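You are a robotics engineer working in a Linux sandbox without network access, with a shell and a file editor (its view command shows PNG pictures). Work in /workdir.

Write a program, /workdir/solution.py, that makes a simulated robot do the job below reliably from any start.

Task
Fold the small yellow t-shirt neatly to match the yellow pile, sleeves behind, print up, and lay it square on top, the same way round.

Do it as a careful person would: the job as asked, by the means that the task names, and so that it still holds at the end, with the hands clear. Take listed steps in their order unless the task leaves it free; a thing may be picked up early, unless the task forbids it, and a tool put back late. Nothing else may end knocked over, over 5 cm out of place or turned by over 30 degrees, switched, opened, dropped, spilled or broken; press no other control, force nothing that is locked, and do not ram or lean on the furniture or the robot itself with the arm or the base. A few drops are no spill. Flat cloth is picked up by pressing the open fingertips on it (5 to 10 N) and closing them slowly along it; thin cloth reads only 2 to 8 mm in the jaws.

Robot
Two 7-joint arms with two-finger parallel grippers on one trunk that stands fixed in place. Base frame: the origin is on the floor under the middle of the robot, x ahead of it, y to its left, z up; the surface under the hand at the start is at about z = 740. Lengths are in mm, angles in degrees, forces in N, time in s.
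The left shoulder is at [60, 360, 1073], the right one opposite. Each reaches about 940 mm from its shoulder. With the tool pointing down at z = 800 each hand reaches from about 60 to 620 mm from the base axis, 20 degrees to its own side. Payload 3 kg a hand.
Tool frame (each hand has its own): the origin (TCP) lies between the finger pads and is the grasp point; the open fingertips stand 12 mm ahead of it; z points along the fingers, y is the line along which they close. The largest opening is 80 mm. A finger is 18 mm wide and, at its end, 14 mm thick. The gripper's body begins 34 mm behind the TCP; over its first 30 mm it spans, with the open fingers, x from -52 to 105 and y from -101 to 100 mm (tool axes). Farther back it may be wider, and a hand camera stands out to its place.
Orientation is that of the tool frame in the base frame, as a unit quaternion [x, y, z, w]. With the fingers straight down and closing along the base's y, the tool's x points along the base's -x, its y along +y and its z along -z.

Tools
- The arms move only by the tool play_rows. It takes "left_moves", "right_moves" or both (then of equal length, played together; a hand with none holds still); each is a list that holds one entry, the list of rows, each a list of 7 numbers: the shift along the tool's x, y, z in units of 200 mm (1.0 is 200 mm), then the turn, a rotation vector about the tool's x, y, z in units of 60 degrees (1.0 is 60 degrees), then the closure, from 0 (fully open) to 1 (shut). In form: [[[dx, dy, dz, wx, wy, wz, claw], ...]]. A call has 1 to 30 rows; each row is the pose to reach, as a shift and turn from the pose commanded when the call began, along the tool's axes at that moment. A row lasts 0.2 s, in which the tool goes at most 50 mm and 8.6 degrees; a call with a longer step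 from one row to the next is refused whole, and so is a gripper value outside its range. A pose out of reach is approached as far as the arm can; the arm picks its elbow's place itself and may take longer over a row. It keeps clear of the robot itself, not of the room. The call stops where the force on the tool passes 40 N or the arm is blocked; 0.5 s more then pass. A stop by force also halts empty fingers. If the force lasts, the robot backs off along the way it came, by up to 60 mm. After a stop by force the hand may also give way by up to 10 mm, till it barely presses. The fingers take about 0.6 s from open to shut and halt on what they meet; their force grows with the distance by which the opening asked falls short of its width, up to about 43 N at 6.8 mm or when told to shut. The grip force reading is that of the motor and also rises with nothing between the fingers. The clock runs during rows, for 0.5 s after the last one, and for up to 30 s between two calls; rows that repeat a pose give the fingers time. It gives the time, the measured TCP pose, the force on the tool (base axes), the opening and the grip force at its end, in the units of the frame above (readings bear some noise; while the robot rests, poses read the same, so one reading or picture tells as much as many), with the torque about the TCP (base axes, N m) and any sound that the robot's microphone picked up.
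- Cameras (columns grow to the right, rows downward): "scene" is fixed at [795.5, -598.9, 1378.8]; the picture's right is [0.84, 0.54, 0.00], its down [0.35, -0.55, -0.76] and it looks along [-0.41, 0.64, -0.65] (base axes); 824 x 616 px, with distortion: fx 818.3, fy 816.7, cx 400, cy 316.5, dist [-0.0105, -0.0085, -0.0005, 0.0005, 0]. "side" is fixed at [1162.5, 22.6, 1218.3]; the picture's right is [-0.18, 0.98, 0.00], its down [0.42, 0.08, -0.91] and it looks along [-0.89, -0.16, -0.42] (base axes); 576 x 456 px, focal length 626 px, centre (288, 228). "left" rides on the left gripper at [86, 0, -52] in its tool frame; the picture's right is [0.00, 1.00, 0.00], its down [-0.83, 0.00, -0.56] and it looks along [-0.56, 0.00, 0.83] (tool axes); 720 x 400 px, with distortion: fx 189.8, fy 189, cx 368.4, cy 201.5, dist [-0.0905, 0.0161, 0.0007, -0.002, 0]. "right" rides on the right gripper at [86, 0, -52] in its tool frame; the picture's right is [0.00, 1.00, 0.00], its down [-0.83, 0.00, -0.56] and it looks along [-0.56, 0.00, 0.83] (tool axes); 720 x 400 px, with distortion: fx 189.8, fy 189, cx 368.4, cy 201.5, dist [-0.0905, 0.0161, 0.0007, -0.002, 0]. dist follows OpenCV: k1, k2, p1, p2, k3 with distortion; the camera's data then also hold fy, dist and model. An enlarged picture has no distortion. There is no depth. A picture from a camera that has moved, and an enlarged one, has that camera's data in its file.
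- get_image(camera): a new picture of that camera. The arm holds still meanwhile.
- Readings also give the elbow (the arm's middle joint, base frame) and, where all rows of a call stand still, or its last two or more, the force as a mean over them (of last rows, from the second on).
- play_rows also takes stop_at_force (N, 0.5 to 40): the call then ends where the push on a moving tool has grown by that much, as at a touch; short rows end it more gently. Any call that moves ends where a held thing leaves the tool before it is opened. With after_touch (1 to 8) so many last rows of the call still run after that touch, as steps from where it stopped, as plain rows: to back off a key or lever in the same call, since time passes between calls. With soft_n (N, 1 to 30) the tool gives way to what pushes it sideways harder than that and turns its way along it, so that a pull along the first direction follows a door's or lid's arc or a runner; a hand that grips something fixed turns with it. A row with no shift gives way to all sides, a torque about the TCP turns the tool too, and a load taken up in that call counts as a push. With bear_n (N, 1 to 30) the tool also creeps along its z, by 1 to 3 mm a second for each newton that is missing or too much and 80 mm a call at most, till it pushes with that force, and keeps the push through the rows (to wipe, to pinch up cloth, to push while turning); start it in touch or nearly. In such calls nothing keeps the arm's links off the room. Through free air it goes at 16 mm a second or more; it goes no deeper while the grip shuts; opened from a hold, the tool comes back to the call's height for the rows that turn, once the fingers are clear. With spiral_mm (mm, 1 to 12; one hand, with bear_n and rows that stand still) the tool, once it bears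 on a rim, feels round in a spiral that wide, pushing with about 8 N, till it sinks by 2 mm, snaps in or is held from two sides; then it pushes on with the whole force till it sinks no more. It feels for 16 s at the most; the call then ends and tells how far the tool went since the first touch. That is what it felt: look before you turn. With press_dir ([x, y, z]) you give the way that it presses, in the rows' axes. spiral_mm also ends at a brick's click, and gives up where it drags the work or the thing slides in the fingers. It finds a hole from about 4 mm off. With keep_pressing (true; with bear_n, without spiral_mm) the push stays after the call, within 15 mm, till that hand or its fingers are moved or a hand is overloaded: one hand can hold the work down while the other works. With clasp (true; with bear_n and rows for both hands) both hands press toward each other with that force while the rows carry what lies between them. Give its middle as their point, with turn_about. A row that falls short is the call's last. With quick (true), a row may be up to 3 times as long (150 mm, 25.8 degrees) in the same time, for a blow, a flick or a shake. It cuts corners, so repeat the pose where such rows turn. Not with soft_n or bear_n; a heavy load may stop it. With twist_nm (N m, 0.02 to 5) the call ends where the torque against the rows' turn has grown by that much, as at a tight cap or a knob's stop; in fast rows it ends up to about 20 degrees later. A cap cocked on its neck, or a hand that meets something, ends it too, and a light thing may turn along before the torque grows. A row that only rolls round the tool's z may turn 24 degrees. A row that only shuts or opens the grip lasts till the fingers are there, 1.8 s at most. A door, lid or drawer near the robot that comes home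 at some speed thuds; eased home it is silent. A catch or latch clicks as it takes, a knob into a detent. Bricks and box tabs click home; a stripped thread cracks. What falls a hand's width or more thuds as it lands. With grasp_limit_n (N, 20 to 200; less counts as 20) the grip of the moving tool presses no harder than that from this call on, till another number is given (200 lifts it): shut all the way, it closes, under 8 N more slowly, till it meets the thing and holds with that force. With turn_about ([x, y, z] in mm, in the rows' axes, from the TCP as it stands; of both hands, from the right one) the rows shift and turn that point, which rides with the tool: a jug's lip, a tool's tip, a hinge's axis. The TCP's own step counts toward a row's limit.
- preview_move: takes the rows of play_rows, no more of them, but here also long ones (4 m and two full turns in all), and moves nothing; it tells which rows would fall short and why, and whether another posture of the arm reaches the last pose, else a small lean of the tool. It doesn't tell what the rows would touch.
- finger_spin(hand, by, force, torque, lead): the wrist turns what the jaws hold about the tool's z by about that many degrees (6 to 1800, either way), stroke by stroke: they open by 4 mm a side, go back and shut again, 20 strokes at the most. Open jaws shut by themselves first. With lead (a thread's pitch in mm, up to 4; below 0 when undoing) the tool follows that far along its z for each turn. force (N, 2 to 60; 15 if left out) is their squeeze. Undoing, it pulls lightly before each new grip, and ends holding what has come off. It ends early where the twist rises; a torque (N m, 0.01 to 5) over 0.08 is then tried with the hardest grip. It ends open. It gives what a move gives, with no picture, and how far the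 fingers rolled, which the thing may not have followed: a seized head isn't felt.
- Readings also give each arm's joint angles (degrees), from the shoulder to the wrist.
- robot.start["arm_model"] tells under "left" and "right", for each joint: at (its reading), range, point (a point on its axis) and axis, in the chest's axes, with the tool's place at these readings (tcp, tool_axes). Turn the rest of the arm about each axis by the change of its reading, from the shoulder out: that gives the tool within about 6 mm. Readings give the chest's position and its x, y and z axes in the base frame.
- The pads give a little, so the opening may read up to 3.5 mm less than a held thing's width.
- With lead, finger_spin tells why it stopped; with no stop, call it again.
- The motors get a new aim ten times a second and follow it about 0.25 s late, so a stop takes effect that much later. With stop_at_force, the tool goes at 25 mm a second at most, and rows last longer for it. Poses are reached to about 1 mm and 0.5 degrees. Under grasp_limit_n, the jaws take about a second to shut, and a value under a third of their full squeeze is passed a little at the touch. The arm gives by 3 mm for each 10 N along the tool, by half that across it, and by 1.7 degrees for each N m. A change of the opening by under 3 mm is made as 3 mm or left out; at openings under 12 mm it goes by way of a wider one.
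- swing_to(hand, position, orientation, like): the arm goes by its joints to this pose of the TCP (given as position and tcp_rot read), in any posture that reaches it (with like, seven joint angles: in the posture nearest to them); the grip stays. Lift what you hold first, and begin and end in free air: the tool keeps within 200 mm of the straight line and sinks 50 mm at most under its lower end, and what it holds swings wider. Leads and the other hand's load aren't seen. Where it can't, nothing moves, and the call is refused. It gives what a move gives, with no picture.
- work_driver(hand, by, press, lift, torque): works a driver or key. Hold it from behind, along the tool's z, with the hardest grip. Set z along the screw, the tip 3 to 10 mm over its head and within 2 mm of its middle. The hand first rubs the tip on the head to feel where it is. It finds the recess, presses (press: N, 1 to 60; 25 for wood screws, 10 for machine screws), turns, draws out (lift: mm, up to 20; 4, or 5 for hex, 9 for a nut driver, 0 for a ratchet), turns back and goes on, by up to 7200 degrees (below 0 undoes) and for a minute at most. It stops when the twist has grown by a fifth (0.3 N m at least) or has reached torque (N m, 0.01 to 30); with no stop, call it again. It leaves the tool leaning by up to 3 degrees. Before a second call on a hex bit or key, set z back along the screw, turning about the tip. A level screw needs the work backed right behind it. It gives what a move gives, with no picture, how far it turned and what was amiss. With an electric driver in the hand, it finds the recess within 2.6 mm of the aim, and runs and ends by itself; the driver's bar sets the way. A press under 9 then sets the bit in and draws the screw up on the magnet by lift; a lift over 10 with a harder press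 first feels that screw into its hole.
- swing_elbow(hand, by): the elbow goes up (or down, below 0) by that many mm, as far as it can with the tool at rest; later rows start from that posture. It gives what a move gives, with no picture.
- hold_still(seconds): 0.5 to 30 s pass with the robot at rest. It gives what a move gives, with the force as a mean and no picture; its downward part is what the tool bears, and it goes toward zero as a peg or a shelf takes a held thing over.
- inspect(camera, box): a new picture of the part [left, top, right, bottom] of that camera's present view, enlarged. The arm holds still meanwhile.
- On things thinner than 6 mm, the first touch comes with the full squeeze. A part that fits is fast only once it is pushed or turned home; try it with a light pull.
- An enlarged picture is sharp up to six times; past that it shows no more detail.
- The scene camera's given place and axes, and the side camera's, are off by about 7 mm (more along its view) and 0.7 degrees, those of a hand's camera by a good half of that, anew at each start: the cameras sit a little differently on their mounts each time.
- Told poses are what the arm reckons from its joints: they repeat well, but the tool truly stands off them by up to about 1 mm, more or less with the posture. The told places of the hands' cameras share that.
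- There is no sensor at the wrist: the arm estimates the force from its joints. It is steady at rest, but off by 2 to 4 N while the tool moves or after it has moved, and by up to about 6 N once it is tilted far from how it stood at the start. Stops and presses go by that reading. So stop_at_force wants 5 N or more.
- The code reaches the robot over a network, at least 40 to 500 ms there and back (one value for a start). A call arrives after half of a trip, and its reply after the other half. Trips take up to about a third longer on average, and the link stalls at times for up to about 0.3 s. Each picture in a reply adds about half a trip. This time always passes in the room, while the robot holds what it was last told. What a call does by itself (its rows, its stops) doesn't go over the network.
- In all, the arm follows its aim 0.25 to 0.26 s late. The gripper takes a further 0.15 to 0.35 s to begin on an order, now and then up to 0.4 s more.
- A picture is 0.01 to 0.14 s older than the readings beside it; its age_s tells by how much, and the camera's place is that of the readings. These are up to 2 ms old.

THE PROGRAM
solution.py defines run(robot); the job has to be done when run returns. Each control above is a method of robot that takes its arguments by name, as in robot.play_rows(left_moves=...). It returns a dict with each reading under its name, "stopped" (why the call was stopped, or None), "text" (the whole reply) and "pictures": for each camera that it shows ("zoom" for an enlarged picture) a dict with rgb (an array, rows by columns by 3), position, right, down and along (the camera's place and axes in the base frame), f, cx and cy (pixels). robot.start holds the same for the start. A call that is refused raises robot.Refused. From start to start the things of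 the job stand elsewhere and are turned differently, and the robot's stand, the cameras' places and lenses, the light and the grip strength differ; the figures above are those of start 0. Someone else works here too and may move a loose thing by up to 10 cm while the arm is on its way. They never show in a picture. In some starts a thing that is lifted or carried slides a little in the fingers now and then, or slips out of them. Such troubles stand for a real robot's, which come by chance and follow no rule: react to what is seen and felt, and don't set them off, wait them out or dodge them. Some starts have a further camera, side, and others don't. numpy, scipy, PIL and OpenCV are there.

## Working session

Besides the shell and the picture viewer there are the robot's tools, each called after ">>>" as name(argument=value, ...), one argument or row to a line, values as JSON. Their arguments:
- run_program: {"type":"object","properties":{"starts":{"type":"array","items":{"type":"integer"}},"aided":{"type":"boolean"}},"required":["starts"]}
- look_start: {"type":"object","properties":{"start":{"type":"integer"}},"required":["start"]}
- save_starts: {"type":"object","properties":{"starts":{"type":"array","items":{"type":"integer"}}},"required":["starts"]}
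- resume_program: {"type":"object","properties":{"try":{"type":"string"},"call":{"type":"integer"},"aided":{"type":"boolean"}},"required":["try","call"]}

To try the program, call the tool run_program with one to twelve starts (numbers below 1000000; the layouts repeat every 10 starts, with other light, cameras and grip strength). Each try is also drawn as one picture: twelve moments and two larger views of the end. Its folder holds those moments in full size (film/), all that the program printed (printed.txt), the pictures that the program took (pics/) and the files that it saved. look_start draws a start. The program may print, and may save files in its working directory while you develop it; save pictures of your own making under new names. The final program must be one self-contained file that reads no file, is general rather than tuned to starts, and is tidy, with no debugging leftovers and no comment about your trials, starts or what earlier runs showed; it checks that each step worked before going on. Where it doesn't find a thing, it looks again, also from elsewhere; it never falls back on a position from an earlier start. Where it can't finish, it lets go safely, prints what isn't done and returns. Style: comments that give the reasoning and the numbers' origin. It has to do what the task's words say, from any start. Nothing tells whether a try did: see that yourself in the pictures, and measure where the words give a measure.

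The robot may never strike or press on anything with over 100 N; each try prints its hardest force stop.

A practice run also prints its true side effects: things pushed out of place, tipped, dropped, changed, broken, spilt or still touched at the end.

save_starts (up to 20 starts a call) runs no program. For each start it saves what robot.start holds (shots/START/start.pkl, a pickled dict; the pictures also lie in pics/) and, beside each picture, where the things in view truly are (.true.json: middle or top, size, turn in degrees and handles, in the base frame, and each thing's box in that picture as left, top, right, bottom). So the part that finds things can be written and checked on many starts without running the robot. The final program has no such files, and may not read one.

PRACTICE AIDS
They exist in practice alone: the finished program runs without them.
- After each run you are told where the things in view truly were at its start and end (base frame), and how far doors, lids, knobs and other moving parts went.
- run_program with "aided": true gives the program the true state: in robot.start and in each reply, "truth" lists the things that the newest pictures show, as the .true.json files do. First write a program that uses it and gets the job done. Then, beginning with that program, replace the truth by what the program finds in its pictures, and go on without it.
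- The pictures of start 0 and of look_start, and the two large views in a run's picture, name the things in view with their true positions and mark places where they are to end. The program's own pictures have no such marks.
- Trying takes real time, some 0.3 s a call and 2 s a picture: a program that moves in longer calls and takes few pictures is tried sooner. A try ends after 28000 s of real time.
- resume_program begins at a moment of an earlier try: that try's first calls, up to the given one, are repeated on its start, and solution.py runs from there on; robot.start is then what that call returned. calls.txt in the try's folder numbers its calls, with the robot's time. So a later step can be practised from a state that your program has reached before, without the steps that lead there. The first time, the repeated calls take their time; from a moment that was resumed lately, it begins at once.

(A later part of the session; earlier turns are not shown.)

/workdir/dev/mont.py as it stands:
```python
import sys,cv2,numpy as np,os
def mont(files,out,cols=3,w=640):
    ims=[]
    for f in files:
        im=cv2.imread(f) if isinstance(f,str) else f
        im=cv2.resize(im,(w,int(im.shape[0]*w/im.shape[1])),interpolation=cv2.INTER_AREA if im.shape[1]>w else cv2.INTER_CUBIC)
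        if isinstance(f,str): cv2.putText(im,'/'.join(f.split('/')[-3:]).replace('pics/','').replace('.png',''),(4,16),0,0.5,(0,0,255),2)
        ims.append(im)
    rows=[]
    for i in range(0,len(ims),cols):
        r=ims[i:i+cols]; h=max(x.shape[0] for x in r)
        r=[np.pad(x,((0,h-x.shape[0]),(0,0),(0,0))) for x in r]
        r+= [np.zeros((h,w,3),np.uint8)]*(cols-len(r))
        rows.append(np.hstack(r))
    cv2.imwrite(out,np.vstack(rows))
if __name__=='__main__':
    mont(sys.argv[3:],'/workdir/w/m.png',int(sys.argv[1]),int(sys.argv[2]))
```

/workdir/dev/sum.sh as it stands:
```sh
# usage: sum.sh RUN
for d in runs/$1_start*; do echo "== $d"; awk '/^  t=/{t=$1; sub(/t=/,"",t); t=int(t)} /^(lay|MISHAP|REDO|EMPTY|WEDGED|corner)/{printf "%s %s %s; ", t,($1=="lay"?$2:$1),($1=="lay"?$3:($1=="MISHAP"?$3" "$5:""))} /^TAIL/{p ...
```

>>> run_program(
  starts=[243,253,263,246,256,266,248,241,244,242,245,247],
  aided=true,
)

```text
start 243: the program ran to its end; ended at 515 s after 168 calls; force stops 0; side effects: none; picture: runs/021_start243/film.png
truly, at the start (base frame, mm): small yellow t-shirt middle [719.0, 203.0, 771.0], its own corners (two of the hem, then the upper outer ends) [[682.0, 193.0, 747.0], [709.0, 186.0, 741.0], [763.0, 110.0, 741.0], [706.0, 306.0, 741.0]], the middle of its top edge [765.0, 222.0, 741.0], 22% lying open; folded yellow t-shirt middle [423.0, 229.0, 771.0], turned -94.0 degrees; folded yellow t-shirt middle [433.0, 228.0, 750.0], turned -97.0 degrees
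truly, at the end (base frame, mm): small yellow t-shirt middle [486.0, 196.0, 776.0], its own corners (two of the hem, then the upper outer ends) [[651.0, 277.0, 742.0], [493.0, 430.0, 749.0], [463.0, 262.0, 831.0], [429.0, 38.0, 741.0]], the middle of its top edge [390.0, 55.0, 766.0], 43% lying open; bamboo towel tray middle [430.0, 970.0, 751.0], turned -90.0 degrees
Starting over: the arms would meet
Starting over: the arms would meet
Starting over: the sides don't fold evenly
Not done: the shirt is not folded and on the pile.

start 253: the program ran to its end; ended at 208 s after 70 calls; force stops 0; side effects: none; picture: runs/021_start253/film.png
truly, at the start (base frame, mm): small yellow t-shirt middle [719.0, 203.0, 771.0], its own corners (two of the hem, then the upper outer ends) [[683.0, 192.0, 747.0], [709.0, 186.0, 741.0], [763.0, 109.0, 741.0], [707.0, 306.0, 741.0]], the middle of its top edge [765.0, 221.0, 741.0], 22% lying open; folded yellow t-shirt middle [423.0, 229.0, 771.0], turned -94.0 degrees; folded yellow t-shirt middle [433.0, 228.0, 750.0], turned -97.0 degrees
truly, at the end (base frame, mm): small yellow t-shirt middle [414.0, 231.0, 798.0], its own corners (two of the hem, then the upper outer ends) [[492.0, 256.0, 790.0], [498.0, 184.0, 783.0], [476.0, 268.0, 798.0], [450.0, 184.0, 809.0]], the middle of its top edge [517.0, 237.0, 783.0], 25% lying open; bamboo towel tray middle [430.0, 970.0, 751.0], turned -90.0 degrees
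The shirt lies folded on the pile.

start 263: the program ran to its end; ended at 475 s after 148 calls; force stops 0; side effects: kid tee on the floor; picture: runs/021_start263/film.png
truly, at the start (base frame, mm): small yellow t-shirt middle [719.0, 203.0, 771.0], its own corners (two of the hem, then the upper outer ends) [[683.0, 192.0, 747.0], [709.0, 186.0, 741.0], [763.0, 109.0, 741.0], [707.0, 306.0, 741.0]], the middle of its top edge [765.0, 221.0, 741.0], 22% lying open; folded yellow t-shirt middle [423.0, 229.0, 771.0], turned -94.0 degrees; folded yellow t-shirt middle [433.0, 228.0, 750.0], turned -97.0 degrees
truly, at the end (base frame, mm): small yellow t-shirt middle [351.0, -45.0, 19.0], its own corners (two of the hem, then the upper outer ends) [[525.0, 59.0, 2.0], [570.0, -85.0, 2.0], [348.0, -110.0, 1.0], [278.0, 83.0, 1.0]], the middle of its top edge [185.0, -68.0, 48.0], 50% lying open; bamboo towel tray middle [430.0, 970.0, 751.0], turned -90.0 degrees
Starting over: the arms would meet
Starting over: the arms would meet
Starting over: the arms would meet
Starting over: the fingers closed on nothing
Not done: the shirt is not folded and on the pile.

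start 246: the program ran to its end; ended at 271 s after 87 calls; force stops 0; side effects: none; picture: runs/021_start246/film.png
truly, at the start (base frame, mm): small yellow t-shirt middle [721.0, -224.0, 770.0], its own corners (two of the hem, then the upper outer ends) [[689.0, -203.0, 747.0], [702.0, -227.0, 741.0], [679.0, -318.0, 741.0], [790.0, -146.0, 741.0]], the middle of its top edge [765.0, -246.0, 741.0], 22% lying open; folded yellow t-shirt middle [472.0, -56.0, 771.0], turned -139.0 degrees; folded yellow t-shirt middle [478.0, -64.0, 750.0], turned -142.0 degrees
truly, at the end (base frame, mm): small yellow t-shirt middle [466.0, -50.0, 801.0], its own corners (two of the hem, then the upper outer ends) [[563.0, -96.0, 789.0], [514.0, -116.0, 787.0], [539.0, -56.0, 801.0], [444.0, -123.0, 808.0]], the middle of its top edge [532.0, -133.0, 786.0], 24% lying open
The shirt lies folded on the pile.

start 256: the program ran to its end; ended at 283 s after 87 calls; force stops 0; side effects: none; picture: runs/021_start256/film.png
truly, at the start (base frame, mm): small yellow t-shirt middle [721.0, -224.0, 770.0], its own corners (two of the hem, then the upper outer ends) [[689.0, -203.0, 747.0], [702.0, -228.0, 741.0], [679.0, -318.0, 741.0], [790.0, -147.0, 741.0]], the middle of its top edge [765.0, -246.0, 741.0], 22% lying open; folded yellow t-shirt middle [472.0, -56.0, 771.0], turned -139.0 degrees; folded yellow t-shirt middle [478.0, -64.0, 750.0], turned -142.0 degrees; black bottle pump middle [870.0, -476.0, 816.0], turned -45.0 degrees; black bottle pump middle [923.0, -423.0, 816.0], turned -45.0 degrees
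truly, at the end (base frame, mm): small yellow t-shirt middle [475.0, -53.0, 798.0], its own corners (two of the hem, then the upper outer ends) [[597.0, -72.0, 785.0], [463.0, -125.0, 802.0], [553.0, -68.0, 789.0], [489.0, -125.0, 803.0]], the middle of its top edge [534.0, -145.0, 784.0], 27% lying open
The shirt lies folded on the pile.

start 266: the program ran to its end; ended at 213 s after 67 calls; force stops 0; side effects: none; picture: runs/021_start266/film.png
truly, at the start (base frame, mm): small yellow t-shirt middle [721.0, -224.0, 770.0], its own corners (two of the hem, then the upper outer ends) [[689.0, -203.0, 747.0], [702.0, -227.0, 741.0], [679.0, -318.0, 741.0], [790.0, -146.0, 741.0]], the middle of its top edge [765.0, -246.0, 741.0], 22% lying open; folded yellow t-shirt middle [472.0, -56.0, 771.0], turned -139.0 degrees; folded yellow t-shirt middle [478.0, -64.0, 750.0], turned -142.0 degrees
truly, at the end (base frame, mm): small yellow t-shirt middle [475.0, -46.0, 799.0], its own corners (two of the hem, then the upper outer ends) [[541.0, -85.0, 800.0], [515.0, -132.0, 786.0], [550.0, -55.0, 798.0], [493.0, -115.0, 811.0]], the middle of its top edge [531.0, -127.0, 783.0], 24% lying open
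The shirt lies folded on the pile.

start 248: the program ran to its end; ended at 261 s after 86 calls; force stops 0; side effects: none; picture: runs/021_start248/film.png
truly, at the start (base frame, mm): small yellow t-shirt middle [678.0, 50.0, 770.0], its own corners (two of the hem, then the upper outer ends) [[640.0, 47.0, 747.0], [665.0, 35.0, 741.0], [702.0, -50.0, 741.0], [685.0, 153.0, 741.0]], the middle of its top edge [727.0, 59.0, 741.0], 21% lying open; black bottle pump middle [952.0, -21.0, 816.0], turned 0.0 degrees; black bottle pump middle [952.0, 129.0, 816.0], turned 0.0 degrees; folded yellow t-shirt middle [359.0, 22.0, 771.0], turned -87.0 degrees; folded yellow t-shirt middle [369.0, 27.0, 750.0], turned -90.0 degrees
truly, at the end (base frame, mm): small yellow t-shirt middle [354.0, 32.0, 800.0], its own corners (two of the hem, then the upper outer ends) [[411.0, 88.0, 798.0], [419.0, -47.0, 792.0], [395.0, 74.0, 792.0], [423.0, 19.0, 789.0]], the middle of its top edge [466.0, 31.0, 783.0], 26% lying open; bamboo towel tray middle [380.0, 820.0, 751.0], turned -90.0 degrees; blue primer bottle middle [385.0, 988.0, 777.0], turned -96.0 degrees; white top coat bottle middle [475.0, 988.0, 777.0], turned -86.0 degrees
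The shirt lies folded on the pile.

start 241: the program ran to its end; ended at 246 s after 83 calls; force stops 0; side effects: none; picture: runs/021_start241/film.png
truly, at the start (base frame, mm): small yellow t-shirt middle [699.0, -44.0, 770.0], its own corners (two of the hem, then the upper outer ends) [[665.0, -62.0, 747.0], [692.0, -63.0, 741.0], [760.0, -127.0, 741.0], [666.0, 55.0, 741.0]], the middle of its top edge [740.0, -16.0, 741.0], 21% lying open; folded yellow t-shirt middle [388.0, -41.0, 771.0], turned -93.0 degrees; folded yellow t-shirt middle [398.0, -41.0, 750.0], turned -96.0 degrees; black bottle pump middle [952.0, -121.0, 816.0], turned 0.0 degrees
truly, at the end (base frame, mm): small yellow t-shirt middle [387.0, -52.0, 795.0], its own corners (two of the hem, then the upper outer ends) [[478.0, -7.0, 788.0], [471.0, -80.0, 784.0], [454.0, -7.0, 791.0], [435.0, -105.0, 807.0]], the middle of its top edge [500.0, -65.0, 782.0], 27% lying open; bamboo towel tray middle [380.0, 720.0, 751.0], turned -90.0 degrees; black bottle holder middle [570.0, 852.0, 751.0], turned -90.0 degrees
The shirt lies folded on the pile.

start 244: the program ran to its end; ended at 485 s after 132 calls; force stops 0; side effects: none; picture: runs/021_start244/film.png
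truly, at the start (base frame, mm): small yellow t-shirt middle [662.0, 44.0, 770.0], its own corners (two of the hem, then the upper outer ends) [[624.0, 40.0, 747.0], [650.0, 29.0, 741.0], [691.0, -54.0, 741.0], [665.0, 148.0, 741.0]], the middle of its top edge [710.0, 56.0, 741.0], 21% lying open; folded yellow t-shirt middle [388.0, 2.0, 771.0], turned -94.0 degrees; folded yellow t-shirt middle [398.0, 1.0, 750.0], turned -96.0 degrees
truly, at the end (base frame, mm): small yellow t-shirt middle [479.0, 45.0, 760.0], its own corners (two of the hem, then the upper outer ends) [[720.0, 60.0, 750.0], [482.0, 226.0, 748.0], [299.0, 85.0, 801.0], [512.0, -170.0, 753.0]], the middle of its top edge [346.0, -87.0, 782.0], 77% lying open; bamboo towel tray middle [380.0, 770.0, 751.0], turned -90.0 degrees; black bottle holder middle [570.0, 902.0, 751.0], turned -90.0 degrees
Starting over: stopped in row 17 (left hand): the arm was blocked (arm near the other arm); the commanded pose is now the measured one
Not done: the shirt is not folded and on the pile.

start 242: the program ran to its end; ended at 283 s after 84 calls; force stops 0; side effects: none; picture: runs/021_start242/film.png
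truly, at the start (base frame, mm): small yellow t-shirt middle [692.0, -65.0, 770.0], its own corners (two of the hem, then the upper outer ends) [[654.0, -68.0, 747.0], [679.0, -80.0, 741.0], [716.0, -166.0, 741.0], [700.0, 38.0, 741.0]], the middle of its top edge [741.0, -56.0, 741.0], 21% lying open; folded yellow t-shirt middle [371.0, 6.0, 771.0], turned -95.0 degrees; folded yellow t-shirt middle [381.0, 4.0, 750.0], turned -98.0 degrees; black bottle pump middle [952.0, -71.0, 816.0], turned 0.0 degrees; black bottle pump middle [952.0, 79.0, 816.0], turned 0.0 degrees; black bottle pump middle [952.0, 4.0, 816.0], turned 0.0 degrees
truly, at the end (base frame, mm): small yellow t-shirt middle [358.0, 5.0, 800.0], its own corners (two of the hem, then the upper outer ends) [[442.0, 25.0, 788.0], [394.0, -39.0, 794.0], [432.0, 45.0, 808.0], [395.0, -2.0, 793.0]], the middle of its top edge [473.0, -7.0, 784.0], 27% lying open; bamboo towel tray middle [380.0, 770.0, 751.0], turned -90.0 degrees; black bottle holder middle [570.0, 902.0, 751.0], turned -90.0 degrees
The shirt lies folded on the pile.

start 245: the program ran to its end; ended at 487 s after 150 calls; force stops 0; side effects: none; picture: runs/021_start245/film.png
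truly, at the start (base frame, mm): small yellow t-shirt middle [731.0, -117.0, 770.0], its own corners (two of the hem, then the upper outer ends) [[697.0, -134.0, 747.0], [724.0, -135.0, 741.0], [792.0, -200.0, 741.0], [698.0, -18.0, 741.0]], the middle of its top edge [772.0, -89.0, 741.0], 22% lying open; folded yellow t-shirt middle [430.0, -63.0, 771.0], turned -84.0 degrees; folded yellow t-shirt middle [441.0, -54.0, 750.0], turned -86.0 degrees; black bottle pump middle [1002.0, 29.0, 816.0], turned 0.0 degrees; black bottle pump middle [1002.0, -46.0, 816.0], turned 0.0 degrees
truly, at the end (base frame, mm): small yellow t-shirt middle [696.0, 71.0, 754.0], its own corners (two of the hem, then the upper outer ends) [[808.0, 294.0, 748.0], [588.0, 111.0, 742.0], [559.0, -44.0, 752.0], [662.0, 172.0, 741.0]], the middle of its top edge [625.0, -13.0, 765.0], 38% lying open; bamboo towel tray middle [430.0, 720.0, 751.0], turned -90.0 degrees; green cuticle gel bottle middle [345.0, 888.0, 777.0], turned -85.0 degrees; blue primer bottle middle [435.0, 888.0, 777.0], turned -96.0 degrees; pink base coat bottle middle [390.0, 954.0, 777.0], turned -87.0 degrees; white top coat bottle middle [525.0, 888.0, 777.0], turned -86.0 degrees; red color coat bottle middle [480.0, 954.0, 777.0], turned -93.0 degrees
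Not done: the shirt is not folded and on the pile.

start 247: the program ran to its end; ended at 240 s after 77 calls; force stops 0; side effects: none; picture: runs/021_start247/film.png
truly, at the start (base frame, mm): small yellow t-shirt middle [659.0, -272.0, 770.0], its own corners (two of the hem, then the upper outer ends) [[629.0, -295.0, 747.0], [656.0, -291.0, 741.0], [735.0, -342.0, 741.0], [609.0, -181.0, 741.0]], the middle of its top edge [695.0, -237.0, 741.0], 21% lying open; folded yellow t-shirt middle [375.0, -236.0, 771.0], turned -91.0 degrees; folded yellow t-shirt middle [385.0, -234.0, 750.0], turned -93.0 degrees; black bottle pump middle [952.0, -171.0, 816.0], turned 0.0 degrees
truly, at the end (base frame, mm): small yellow t-shirt middle [358.0, -234.0, 798.0], its own corners (two of the hem, then the upper outer ends) [[459.0, -224.0, 785.0], [434.0, -291.0, 787.0], [400.0, -178.0, 801.0], [401.0, -252.0, 792.0]], the middle of its top edge [468.0, -246.0, 783.0], 24% lying open; white top coat bottle middle [475.0, 688.0, 777.0], turned -86.0 degrees; bamboo towel tray middle [380.0, 520.0, 751.0], turned -90.0 degrees; black bottle holder middle [570.0, 652.0, 751.0], turned -90.0 degrees
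The shirt lies folded on the pile.
```

```bash
cd /workdir; bash dev/sum.sh 021 | sed 's/flaws \[[^]]*\]//g' | cut -c1-900; python3 dev/mont.py 7 235 $(ls runs/021_*/v*_end.jpg); grep -h '^END' runs/021_*/log.txt | sed 's/.*size/size/' | cut -c1-130
```

```text
== runs/021_start241
T311 T438 56 ends 1.89; 102 sleeves 8.32; 129 hem 9.19; 158 drape 2.05; STRIP  [4. 7. 3. 5. 6. 2.] ; END [-114.3  102.9] [-82.5 111.9] size 217.0 194.0 band (13+21j) collar 10.0 true 1.0  top 818.0; END [-114.6  102.1] [-83.5 103.5] size 217.0 187.0 band (12+21j) collar 12.0 true 4.0  top 818.0; 
== runs/021_start242
T260 T447 70 ends 2.02; 117 neck 3.45; 150 hem 4.28; 187 drape 4.58; STRIP  [17. 16.  9. 13. 17. 16.] ; END [-109.8  118.1] [-85.6 102.9] size 228.0 189.0 band (26+5j) collar -5.0 true -7.0  top 825.0; END [-110.3  118.1] [-85.3 102.4] size 228.0 188.0 band (26+5j) collar -5.0 true -8.0  top 825.0; 
== runs/021_start243
T227 T375 T376 88 ends 12.66; 128 hem 21.17; 158 hem 29.65; 158 MISHAP arms meet; T452 T343 213 MISHAP arms meet; T376 T444 255 ends 11.96; 297 neck 8.51; 339 hem 21.17; 378 drape 12.67; STRIP  [-52.   5.   3.   3.   5.  12.] ; 399 REDO ; 399 REDO ; 399 REDO ; 399 REDO ; 399 MISHAP sides fold; 414 corner ; T258 T353 T398 497 ends 12.03; 
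== runs/021_start244
T246 T465 66 ends 2.17; 105 hem 4.58; 148 neck 8.01; 190 hem 9.39; 225 drape 3.14; STRIP  [ 6. 10. 11. 15.  8.  7.] ; 276 MISHAP in 17; T281 T456 338 ends 2.15; 381 neck 3.44; 417 hem 4.34; 464 hem 9.51; 
== runs/021_start245
T263 T444 58 ends 1.42; 93 sleeves 2.45; 109 corner ; T461 136 ends 1.49; 168 neck 2.26; 202 hem 4.51; 238 drape 1.93; STRIP  [ 9. 10.  5.  5.  7.  7.] ; END [-117.8  110.6] [-95.7 107.5] size 228.0 203.0 band (17+22j) collar 22.0 true 22.0  top 818.0; END [-117.6  110.5] [-96.5 102.2] size 228.0 199.0 band (17+21j) collar 23.0 true 23.0  top 818.0; T305 T395 T460 404 ends 1.49; 435 neck 2.26; 469 hem 7.36; 
== runs/021_start246
T276 T459 62 ends 8.8; 98 neck 13.43; 116 corner ; T445 148 ends 8.53; 178 neck 13.43; 204 drape 4.78; STRIP  [ 5.  1. -3. -2. -2. -0.] ; END [-103.9  111.7] [-83.8  92.6] size 216.0 176.0 band (24+11j) collar 4.0 true -2.0  top 826.0; 
== runs/021_start247
T242 T450 65 ends 1.36; 116 neck 3.01; 148 hem 2.46; 177 drape 1.77; STRIP  [-8. -8. -7. -5.  5.  9.] ; END [-102.8  115.9] [-82.3  91.9] size 219.0 174.0 band (30+1j) collar 4.0 true 8.0  top 822.0; 
== runs/021_start248
T241 T459 57 ends 1.75; 94 hem 4.16; 135 hem 11.8; 170 drape 2.36; STRIP  [ 2.  3. 11.  2.  5.  1.] ; END [-109.   105.4] [-103.7   81.9] size 214.0 186.0 band (13-0j) collar 5.0 true 8.0  top 824.0; END [-109.8  105.4] [-97.4  82. ] size 215.0 179.0 band (12+1j) collar 5.0 true 6.0  top 824.0; 
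== runs/021_start253
T236 T448 71 ends 11.4; 119 neck 16.51; 149 drape 7.15; STRIP  [  7.   7.   5.   2.   6. -48.] ; END [-106.9  110.7] [-92.   93.5] size 218.0 186.0 band (23-7j) collar -11.0 true -12.0  top 825.0; 
== runs/021_start256
T270 T471 59 ends 9.16; 101 neck 13.6; 118 corner ; T435 151 ends 8.76; 179 neck 13.6; 210 drape 4.8; STRIP  [ 3.  8.  7.  9. 11. 12.] ; END [-111.2  106.1] [-98.9  94.2] size 217.0 193.0 band (12+13j) collar 18.0 true 15.0  top 824.0; 
== runs/021_start263
T244 T476 69 ends 10.88; 112 sleeves 15.71; 147 hem 29.85; 147 MISHAP arms meet; T459 177 ends 10.89; 195 corner ; T485 226 ends 10.88; 276 sleeves 18.05; 303 hem 32.18; 303 MISHAP arms meet; T466 328 ends 7.32; 342 corner ; T423 373 ends 6.36; 407 hem 20.79; 423 corner ; 444 MISHAP arms meet; T398 464 EMPTY ; 470 EMPTY ; 470 MISHAP fingers on; 
== runs/021_start266
T275 T466 61 ends 9.92; 103 neck 14.19; 141 drape 5.19; STRIP  [ 3.  3. 11. -2.  2.  7.] ; END [-103.5  108.2] [-99.7  83.5] size 212.0 183.0 band (23+5j) collar 13.0 true 14.0  top 826.0; 
size 217.0 194.0 band (13+21j) collar 10.0 true 1.0 flaws [0.4 1.  0.3 0.6 0.6 0.4 0.4 0.2] top 818.0
size 217.0 187.0 band (12+21j) collar 12.0 true 4.0 flaws [0.4 0.6 0.3 0.2 0.2 0.6 0.5 0.1] top 818.0
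size 228.0 189.0 band (26+5j) collar -5.0 true -7.0 flaws [0.4 0.6 0.3 0.3 0.5 0.2 0.2 0.1] top 825.0
size 228.0 188.0 band (26+5j) collar -5.0 true -8.0 flaws [0.4 0.5 0.4 0.2 0.6 0.2 0.2 0.1] top 825.0
size 228.0 203.0 band (17+22j) collar 22.0 true 22.0 flaws [0.3 0.8 0.4 1.  0.8 0.9 1.  0.3] top 818.0
size 228.0 199.0 band (17+21j) collar 23.0 true 23.0 flaws [0.3 0.5 0.3 0.8 0.9 1.  1.  0.2] top 818.0
size 216.0 176.0 band (24+11j) collar 4.0 true -2.0 flaws [0.4 0.4 0.4 0.3 0.7 0.4 0.2 0.1] top 826.0
size 219.0 174.0 band (30+1j) collar 4.0 true 8.0 flaws [0.4 0.5 0.2 0.4 0.3 0.2 0.2 0.4] top 822.0
size 214.0 186.0 band (13-0j) collar 5.0 true 8.0 flaws [0.3 0.6 0.4 0.1 0.4 0.6 0.2 0.3] top 824.0
size 215.0 179.0 band (12+1j) collar 5.0 true 6.0 flaws [0.3 0.5 0.4 0.2 0.2 0.5 0.2 0.2] top 824.0
size 218.0 186.0 band (23-7j) collar -11.0 true -12.0 flaws [0.2 0.1 0.2 0.1 0.5 0.4 0.5 0.2] top 825.0
size 217.0 193.0 band (12+13j) collar 18.0 true 15.0 flaws [0.2 0.4 0.3 0.5 0.6 0.9 0.8 0.1] top 824.0
size 212.0 183.0 band (23+5j) collar 13.0 true 14.0 flaws [0.4 0.4 0.6 0.  0.4 0.7 0.6 0. ] top 826.0
```

View /workdir/w/m.png

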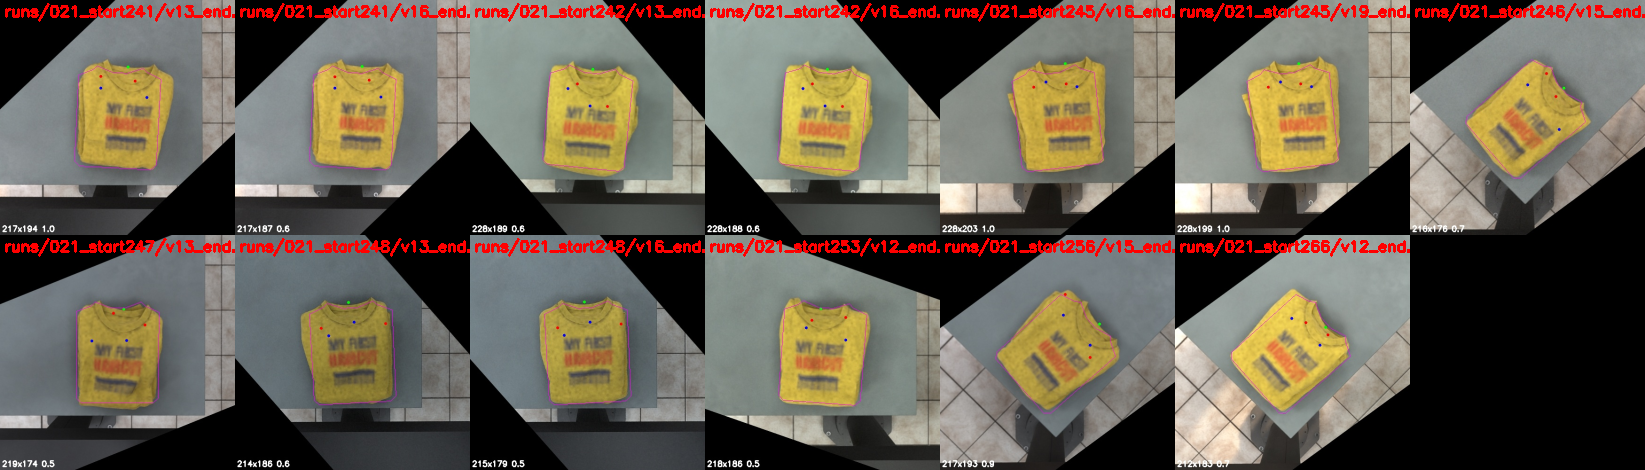

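```bash
cd /workdir; wc dev/main.py; ls runs | tail -30; sed -n 1,420p dev/main.py
```

```text
 1580 11276 89563 dev/main.py
019_start206
019_start207
019_start208
019_start209
019_start213
019_start216
020_start220
020_start221
020_start222
020_start223
020_start224
020_start225
020_start226
020_start227
020_start228
020_start229
020_start233
020_start236
021_start241
021_start242
021_start243
021_start244
021_start245
021_start246
021_start247
021_start248
021_start253
021_start256
021_start263
021_start266
"""Fold the yellow t-shirt like those on the yellow pile and lay it on top of them.

1. Open it out.  What hangs lowest from any grip is a corner, so a few regrasps end with
   two opposite corners in the hands.  Laid down by these, the shirt shows its shoulders or
   its hem.  Hung by the shoulders and then by the hem, it comes to lie flat, print up.
2. Fold the sides.  Pinched at both ends of one lengthwise fold and draped to and fro, it
   becomes a strip with the print up and both sleeves behind.
3. Fold it in half.  Picked up across its middle and trailed onto the pile, the hem half
   ends under the collar half.
Each step ends with a look, and what is seen decides the next one.

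Places on the table are complex numbers x + iy, directions are complex numbers of length 1,
and heights count from the table top.  Lengths are in mm, angles in degrees.
"""
from collections import namedtuple
from contextlib import suppress
from functools import lru_cache
from itertools import product

import cv2
import numpy as np
from scipy import ndimage
from scipy.optimize import least_squares
from scipy.spatial.transform import Rotation
import os, re, time  #D
np.set_printoptions(precision=1, suppress=True, linewidth=220)  #D
_LOG = open('log.txt', 'w'); _N = [0]  #D
START = int((re.findall(r'start(\d+)', os.getcwd()) or [0])[-1])  #D
def log(*a): print(*[np.round(v, 2) if isinstance(v, (float, complex)) else v for v in a], file=_LOG, flush=True)  #D
def save(name, rgb): _N[0] += 1; cv2.imwrite('v%02d_%s.jpg' % (_N[0], name), np.ascontiguousarray(rgb[..., ::-1]))  #D

# The robot, from its description.
HANDS = ('left', 'right')
OTHER = {'left': 'right', 'right': 'left'}
SIDE = {'left': 1, 'right': -1}
SHOULDER = {'left': 60 + 360j, 'right': 60 - 360j}
TABLE = 740.0
SHOULDER_HEIGHT = 1073.0 - TABLE
CAMERA_AT = np.array([86.0, 0.0, -52.0])
CAMERA_AXES = np.array([[0, 1, 0], [-0.826, 0, -0.563], [-0.563, 0, 0.826]])
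# Distance from shoulder to wrist within which the elbow keeps off the ends of its range.
STRETCH = (225, 707)
# Turn of the hand against the arm's direction that the last joint allows, less 15 degrees.
YAW_RANGE = {'left': (-194, 104), 'right': (-104, 194)}

# The shirt's measures as u + iv: u runs from the back of the neck to the hem, v across.
COLLAR, SHOULDER_SEAM = -13 + 51j, 28 + 135j
SLEEVE_TIP, CUFF_END, ARMPIT, HEM_CORNER = 90 + 245j, 163 + 192j, 150 + 152j, 402 + 150j
BAND = 122                     # u of the middle of the print's red line
# Where the lengthwise folds lie, at the u where they are held.  The strip spreads by about 30
# on its way to the pile, most at the hem, so it is made that much narrower than the pile.
CREASES = np.array([50 + 76j, 382 + 74j])
# Where the cloth leaves fingers that hold an end: 20 in from its rim, and what the pinch takes up.
GRIPS = {'neck': 57 + 116j, 'sleeves': 100 + 190j, 'hem': HEM_CORNER - 30 - 16j}
WAIST = 211                    # u of the cross fold: the pile's length, less the collar's points
# A folded shirt of the pile, about its middle: its red line, its size and its thickness.
PILE_BAND, PILE_LENGTH, PILE_WIDTH, LAYER = 27, 222, 183, 21

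APART = 16                     # lean by which two hands make room for each other's wrists
DRIFT = 20                     # once the pile has been nudged this far, it is given a wider berth
FEASIBLE = 7                   # a plan that costs more breaks a limit of the arms or the table
TIME_LIMIT = 1500              # s; no new attempt is begun after this
TIME_LIMIT = 470  #D


class Mishap(Exception):
    """A step didn't work out; the job goes on from a fresh look."""


class Lost(Mishap):
    """The shirt doesn't lie where or how it was meant to."""


# ---------------------------------------------------------------------------- geometry

def cis(angle):
    return np.exp(1j * np.radians(angle))


def deg(z):
    return np.angle(z, deg=True)


def unit(z):
    return z / (np.abs(z) + 1e-9)


def dot(a, b):
    return (a * np.conj(b)).real


def wall(excess, scale):
    """A cost that is 1 at a limit and grows e-fold with each `scale` past it."""
    return np.exp(np.minimum(excess / scale, 40))


def mirrored(half):
    """The closed outline of which these points are one half."""
    half = np.array(half, complex)
    return np.concatenate([half, np.conj(half[::-1])])


def pair(place):
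    return np.array([place, np.conj(place)])


def convex_hull(places):
    return cv2.convexHull(np.float32(np.column_stack([places.real, places.imag])))[:, 0] @ [1, 1j]


def along_outline(corners, step):
    return np.concatenate([np.linspace(a, b, int(abs(b - a) / step) + 1, endpoint=False)
                           for a, b in zip(corners, np.roll(corners, -1))])


def crease_at(u):
    return np.interp(u, CREASES.real, CREASES.imag)


def clipped(points, least=-np.inf, most=np.inf):
    return np.real(points) + 1j * np.clip(np.imag(points), least, most)


FLAT = mirrored([-2 + 15j, -5 + 36j, COLLAR, -5 + 59j, SHOULDER_SEAM, SLEEVE_TIP, CUFF_END, ARMPIT, HEM_CORNER])
FOLDED = mirrored([-95 + 15j, -108 + 49j, -99 + 58j, -87 + 88j, 97 + 87j, 107 + 76j])


class Frame:
    """Axes on the table: an origin and the direction of u; v is to its left, or with sign -1 its right."""

    def __init__(self, origin, axis, sign=1):
        self.origin, self.axis, self.sign = origin, axis, sign

    def __call__(self, local):
        return self.origin + self.axis * (local if self.sign > 0 else np.conj(local))

    def way(self, local):
        return self(local) - self.origin

    def local(self, place):
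        local = (place - self.origin) / self.axis
        return local if self.sign > 0 else np.conj(local)


# ---------------------------------------------------------------------------- the arms

def tool_axes(yaw, lean):
    """Fingers down and turned by yaw, then pointing toward `lean` by its length in degrees.

    They close along i * cis(yaw), and the camera is on the side -cis(yaw).
    """
    tilt = Rotation.from_rotvec([lean.imag, -lean.real, 0], degrees=True)
    return (tilt * Rotation.from_euler('z', yaw, degrees=True)).as_matrix() @ np.diag([-1.0, 1, -1])


def posture(hand, place, height, lean):
    """The distance from shoulder to wrist, and the wrist's bend, with the elbow up.

    The wrist is 207 behind the TCP and 88 off its axis; upper arm and forearm measure 327 and 393.
    """
    tilt = np.radians(np.abs(lean))
    level, up = np.sin(tilt) * unit(lean), -np.cos(tilt)
    away, rise = SHOULDER[hand] - place + 207 * level, SHOULDER_HEIGHT - height + 207 * up
    axial = dot(away, level) + rise * up
    line = -axial + 1j * (np.sqrt(np.abs(away) ** 2 + rise ** 2 - axial ** 2) - 88)
    length = np.abs(line)
    at_wrist = np.degrees(np.arccos(np.clip((393 ** 2 - 327 ** 2 + length ** 2) / (2 * 393 * length), -1, 1)))
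    return length, deg(line) - at_wrist - 12


def overstretch(hand, place, height, lean):
    """By how many mm a pose is beyond the elbow's range, or the wrist's, which ends at -33 degrees."""
    length, bend = posture(hand, place, height, lean)
    return np.max([length - STRETCH[1], STRETCH[0] - length, 3 * (-24 - bend)], axis=0)


def spin(hand, place, lean):
    """The sideways lean of a low hand whose wrist is about straight, which makes the forearm spin."""
    return np.abs((lean / unit(place - SHOULDER[hand])).imag) / (1 + wall(posture(hand, place, 13, lean)[1] - 5, 4))


def allowed_yaw(hand, place, yaw):
    return np.clip(yaw, *(deg(place - SHOULDER[hand]) + np.array(YAW_RANGE[hand])))


# A way point of two hands that hold the cloth between them; speed is in mm a row.
Stop = namedtuple('Stop', 'places heights lean gap speed', defaults=(0, 0, 25))


def to(place=np.nan, height=np.nan, yaw=np.nan, lean=np.nan, gap=np.nan):
    """A way point of one hand; what is left out stays as it is."""
    return np.array([place, height, yaw, lean, gap], complex)


def balls(hand, place, height, lean, yaw=None):
    """An arm with its elbow up, as balls (place, height, radius) that include a margin.

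    The forearm bulges to its left at the wrist, and its other end sways.  With a yaw, the
    gripper's body is added.
    """
    tilt = np.radians(np.abs(lean))
    back, up = -np.sin(tilt) * unit(lean), np.cos(tilt)
    out = unit(place + 207 * back - SHOULDER[hand])
    wrist, level = place + 207 * back - 88 * out, height + 207 * up + 88 * dot(back, out)
    forearm, rise = 0.75 * (SHOULDER[hand] - wrist), 630 - level
    parts = [(place + 110 * back, height + 110 * up, 66), (place + 237 * back, height + 237 * up, 50),
             (wrist, level, 84), (wrist + 36j * out, level, 84),
             (wrist + 36j * out + 0.3 * forearm, level + 0.3 * rise, 70), (wrist + 0.6 * forearm, level + 0.6 * rise, 80)]
    if yaw is not None:
        parts += [(place + 60 * back + cis(yaw) * side, height + 60 * up, 45) for side in (70j, -70j, -80)]
    return parts


def clearance(left, right):
    """Room between the two arms; each is given by the arguments of `balls`."""
    return np.min([np.hypot(np.abs(a - b), height_a - height_b) - radius_a - radius_b
                   for a, height_a, radius_a in balls('left', *left)
                   for b, height_b, radius_b in balls('right', *right)], axis=0)


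def parked(hand):
    """Out of the other arm's way and above all that stands on the table."""
    return to(SHOULDER[hand] + 450 * cis(55 * SIDE[hand]), 330, 55 * SIDE[hand], 0)


def within_reach(hand, place):
    return SHOULDER[hand] + unit(place - SHOULDER[hand]) * np.clip(abs(place - SHOULDER[hand]), 380, 820)


def viewing(hand, target, height):
    """The pose that has the camera over the target, or as near to that as the arm gets."""
    distance, outward = abs(target - SHOULDER[hand]), unit(target - SHOULDER[hand])
    radius = np.clip(distance, 300, 560)
    # The fingers hide the far rim of the picture, so its middle aims 17 degrees past the
    # target; the camera itself looks 34 degrees ahead of the fingers.
    lean = (np.degrees(np.arctan2(distance - radius, height)) - 17) * outward
    x, y, z = tool_axes(deg(outward), lean) @ CAMERA_AT
    return to(SHOULDER[hand] + radius * outward - complex(x, y), height - z, deg(outward), lean, 80)


class Arms:
    """Plays way points as rows and keeps track of the commanded poses and of what is held."""

    def __init__(self, robot):
        self.robot, self.reading = robot, robot.start
        if 't' not in self.reading: self.reading = robot.hold_still(seconds=.5)  #D
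        self.pose, self.axes, self.holding = {}, {}, set()
        for hand in HANDS:
            self.pose[hand] = to(yaw=0, gap=self.reading[hand + '_width'])
            self.pose[hand][2] = deg(complex(*self.reading[hand + '_position'][:2]) - SHOULDER[hand]) + SIDE[hand] * self.reading[hand + '_joint angles'][6]  #D
            self.take_reading(hand)

    def place(self, hand):
        return self.pose[hand][0]

    def height(self, hand):
        return self.pose[hand][1].real

    def yaw(self, hand):
        return self.pose[hand][2].real

    def has_cloth(self, hand):
        """Shut on nothing the jaws read 0, on one layer 2 mm."""
        return self.reading[hand + '_width'] > 1

    def take_stock(self):
        """After a call that broke off, go by what the jaws read."""
        self.holding = {hand for hand in HANDS if 1 < self.reading[hand + '_width'] < 25}
        for hand in HANDS:
            self.pose[hand][4] = 0 if hand in self.holding else max(40, self.reading[hand + '_width'])

    def take_reading(self, hand):
        x, y, z = self.reading[hand + '_position']
        axes = Rotation.from_quat(self.reading[hand + '_tcp_rot']).as_matrix()
        lean = unit(complex(*axes[:2, 2])) * np.degrees(np.arccos(min(1, -axes[2, 2])))
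        upright = tool_axes(0, lean).T @ axes
        yaw = self.yaw(hand) + deg(complex(upright[0, 0], -upright[1, 0]) / cis(self.yaw(hand)))
        self.pose[hand] = to(complex(x, y), z - TABLE, yaw, lean, self.pose[hand][4])
        self.axes[hand] = axes

    @staticmethod
    def reachable_axes(hand, pose):
        """The pose's axes, leaning out or in by as much as it takes to reach its place."""
        place, height, yaw, lean = pose[0], pose[1].real, pose[2].real, pose[3]
        far = posture(hand, place, height, lean)[0] > np.mean(STRETCH)
        leans = lean + (1 if far else -1) * unit(place - SHOULDER[hand]) * np.arange(90)
        # Near the table the hand's body, 105 from its axis, limits the lean.
        leans = leans[np.abs(leans) <= max(abs(lean), min(60, 28 + height / 4))]
        lean = leans[np.argmin(np.maximum(overstretch(hand, place, height, leans), 0))]
        return tool_axes(allowed_yaw(hand, place, yaw), lean)

    def steps(self, ways, speeds):
        """Cut the ways into steps that a row allows (50 mm and 8.6 degrees), both hands abreast."""
        pose, axes, steps = dict(self.pose), dict(self.axes), []
        for k in range(max(map(len, ways.values()))):
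            start = dict(pose)
            goal = {hand: np.where(np.isnan(way[k]), pose[hand], way[k]) if k < len(way) else pose[hand]
                    for hand, way in ways.items()}
            change = np.abs([goal[hand] - pose[hand] for hand in ways])
            if change.max() < 1.2:
                continue
            count = np.ceil(max(np.hypot(change[:, 0], change[:, 1]).max() / speeds[min(k, len(speeds) - 1)],
                                np.hypot(change[:, 2], change[:, 3]).max() / 8, 1))
            for progress in np.arange(1, count + 1) / count:
                aim = {hand: self.between(hand, start[hand], goal[hand], progress) for hand in ways}
                turn = {hand: Rotation.from_matrix(axes[hand].T @ self.reachable_axes(hand, aim[hand]))
                        for hand in ways}
                parts = int(max(max(np.degrees(turn[hand].magnitude()) / 8.4,
                                    np.linalg.norm((aim[hand] - pose[hand])[:2]) / 49.8) for hand in ways)) + 1
                for share in np.arange(1, parts + 1) / parts:
                    steps.append({hand: (pose[hand] + share * (aim[hand] - pose[hand]),
                                         axes[hand] @ Rotation.from_rotvec(share * turn[hand].as_rotvec()).as_matrix())
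                                  for hand in ways})
                for hand in ways:
                    pose[hand], axes[hand] = steps[-1][hand]
        return steps

    def between(self, hand, start, goal, progress):
        """A pose on the straight line; a hand that moves alone bends it round its shoulder."""
        pose = start + progress * (goal - start)
        if len(self.holding) < 2:
            away = np.array([start[0], goal[0], pose[0]]) - SHOULDER[hand]
            pose[0] = SHOULDER[hand] + unit(away[2]) * max(abs(away[2]), min(430, *np.abs(away[:2])))
        return pose

    def would_meet(self, steps):
        """Whether these steps leave the arms no room, and less than they have now."""
        poses = [self.pose]
        for step in steps:
            poses.append({hand: step[hand][0] if hand in step else poses[-1][hand] for hand in HANDS})
        poses = [np.array([pose[hand] for pose in poses]).T for hand in HANDS]
        room = clearance(*[(pose[0], pose[1].real, pose[3], pose[2].real) for pose in poses])
        if room.min() < 25: log('   room', room.min(), room.argmin(), len(room))  #D
        return room.min() < min(0, room[0] - 5)

    def row(self, hand, pose, axes):
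        change = pose - self.pose[hand]
        shift = self.axes[hand].T @ [change[0].real, change[0].imag, change[1].real]
        turn = Rotation.from_matrix(self.axes[hand].T @ axes).as_rotvec(degrees=True)
        return [float(v) for v in (*shift / 200, *turn / 60, np.clip(1 - pose[4].real / 80, 0, 1))]

    def play(self, steps, **options):
        try:
            self.reading = self.robot.play_rows(
                **{hand + '_moves': [[self.row(hand, *step[hand]) for step in steps]] for hand in steps[0]}, **options)
        except self.robot.Refused as refusal:
            raise Mishap(str(refusal)) from None

    def feel_down(self, hand, height):
        """Sink toward a height until the fingers meet something."""
        self.play(self.steps({hand: [to(height=height)]}, (6,)), stop_at_force=6)
        self.take_reading(hand)
        log('  felt', self.height(hand), self.reading['stopped'], self.reading[hand + '_wrist_force'])  #D

    def move(self, speeds=(48,), **ways):
        """Lead each hand through its way points; speeds are in mm a row, one for each leg.

        Hands that would meet on the way go one after the other, if possible in the order given.
        """
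        steps = self.steps(ways, speeds)
        if steps and self.would_meet(steps):
            if len(ways) == 2 and len(self.holding) < 2:
                for order in (list(ways), list(ways)[::-1]):
                    if not self.would_meet([step for hand in order for step in self.steps({hand: ways[hand]}, speeds)]):
                        for hand in order:
                            self.move(speeds, **{hand: ways[hand]})
                        return
            raise Mishap('the arms would meet')
        for first in range(0, len(steps), 30):
            for hand in ways:
                self.raise_elbow(hand)
            chunk = steps[first:first + 30]
            self.play(chunk)
            for hand in ways:
                self.pose[hand], self.axes[hand] = chunk[-1][hand]
            log('  t=%.1f (%d rows)' % (self.reading['t'], len(chunk)), *[f"{h[0].upper()} {np.round(self.reading[h + '_position'])} y{self.yaw(h):.0f} w{self.reading[h + '_width']} F{np.round(self.reading[h + '_wrist_force']).astype(int).tolist()} j3 {self.reading[h + '_joint angles'][2]:.0f} e{((complex(*self.reading[h + '_elbow'][:2]) - SHOULDER[h]) / unit(self.place(h) - SHOULDER[h])).imag:.0f}" for h in ways])  #D
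            self.settle(ways)

    def settle(self, hands):
        """Check that these hands are where they were sent, and still hold what they held."""
        trouble = self.reading['stopped']
        if self.reading['t'] > TIME_LIMIT + 70: raise SystemExit  #D
        for hand in hands:
            x, y, z = self.reading[hand + '_position']
            miss = np.hypot(abs(complex(x, y) - self.place(hand)), z - TABLE - self.height(hand))
            if miss > 4: log('   MISS', hand, miss, self.pose[hand])  #D
            if miss > 4 or self.reading['stopped']:
                self.take_reading(hand)
            if miss > 25:
                trouble = trouble or f'the {hand} arm fell short'
            if self.pose[hand][4].real > 10:
                self.holding.discard(hand)
        if trouble: log('   TEXT', [l for l in self.reading['text'].split('\n') if not l.startswith(('left_', 'right_', 'chest', 't:'))])  #D
        for hand in [hand for hand in self.holding if not self.has_cloth(hand)]:
            self.holding.discard(hand)
            trouble = f'the cloth slipped out of the {hand} hand'
        if trouble:
            raise Mishap(trouble)

    def raise_elbow(self, hand):
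        """Row by row an elbow wanders sideways, until the arm is in its own way."""
        elbow = complex(*self.reading[hand + '_elbow'][:2]) - SHOULDER[hand]
        wrist = self.place(hand) - 207 * complex(*self.axes[hand][:2, 2]) - SHOULDER[hand]
        if abs(dot(elbow, 1j * unit(wrist))) > 120 and self.height(hand) > 25:
            self.reading = self.robot.swing_elbow(hand=hand, by=200)
            log('  t=%.1f ELBOW' % self.reading['t'], hand, dot(elbow, 1j * unit(wrist)), dot(complex(*self.reading[hand + '_elbow'][:2]) - SHOULDER[hand], 1j * unit(wrist)), self.reading[hand + '_position'], self.reading['stopped'])  #D

    def approach(self, goals):
        """Ways for empty hands, up and over to poses well above the table, in the order given.

        An arm whose third joint has wound up, or that has far to turn, is swung there at once.
        """
        ways = {}
        for hand, goal in goals.items():
            if abs(self.reading[hand + '_joint angles'][2]) > 42 or abs(goal[2] - self.yaw(hand)) > 125:
                self.move(**ways, **{hand: [self.rise(hand)]})
                ways = {arrived: [to(), to()] for arrived in ways}
                self.swing(hand, np.where(np.isnan(goal), self.pose[hand], goal))
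            ways[hand] = [self.rise(hand), goal]
        return ways
```

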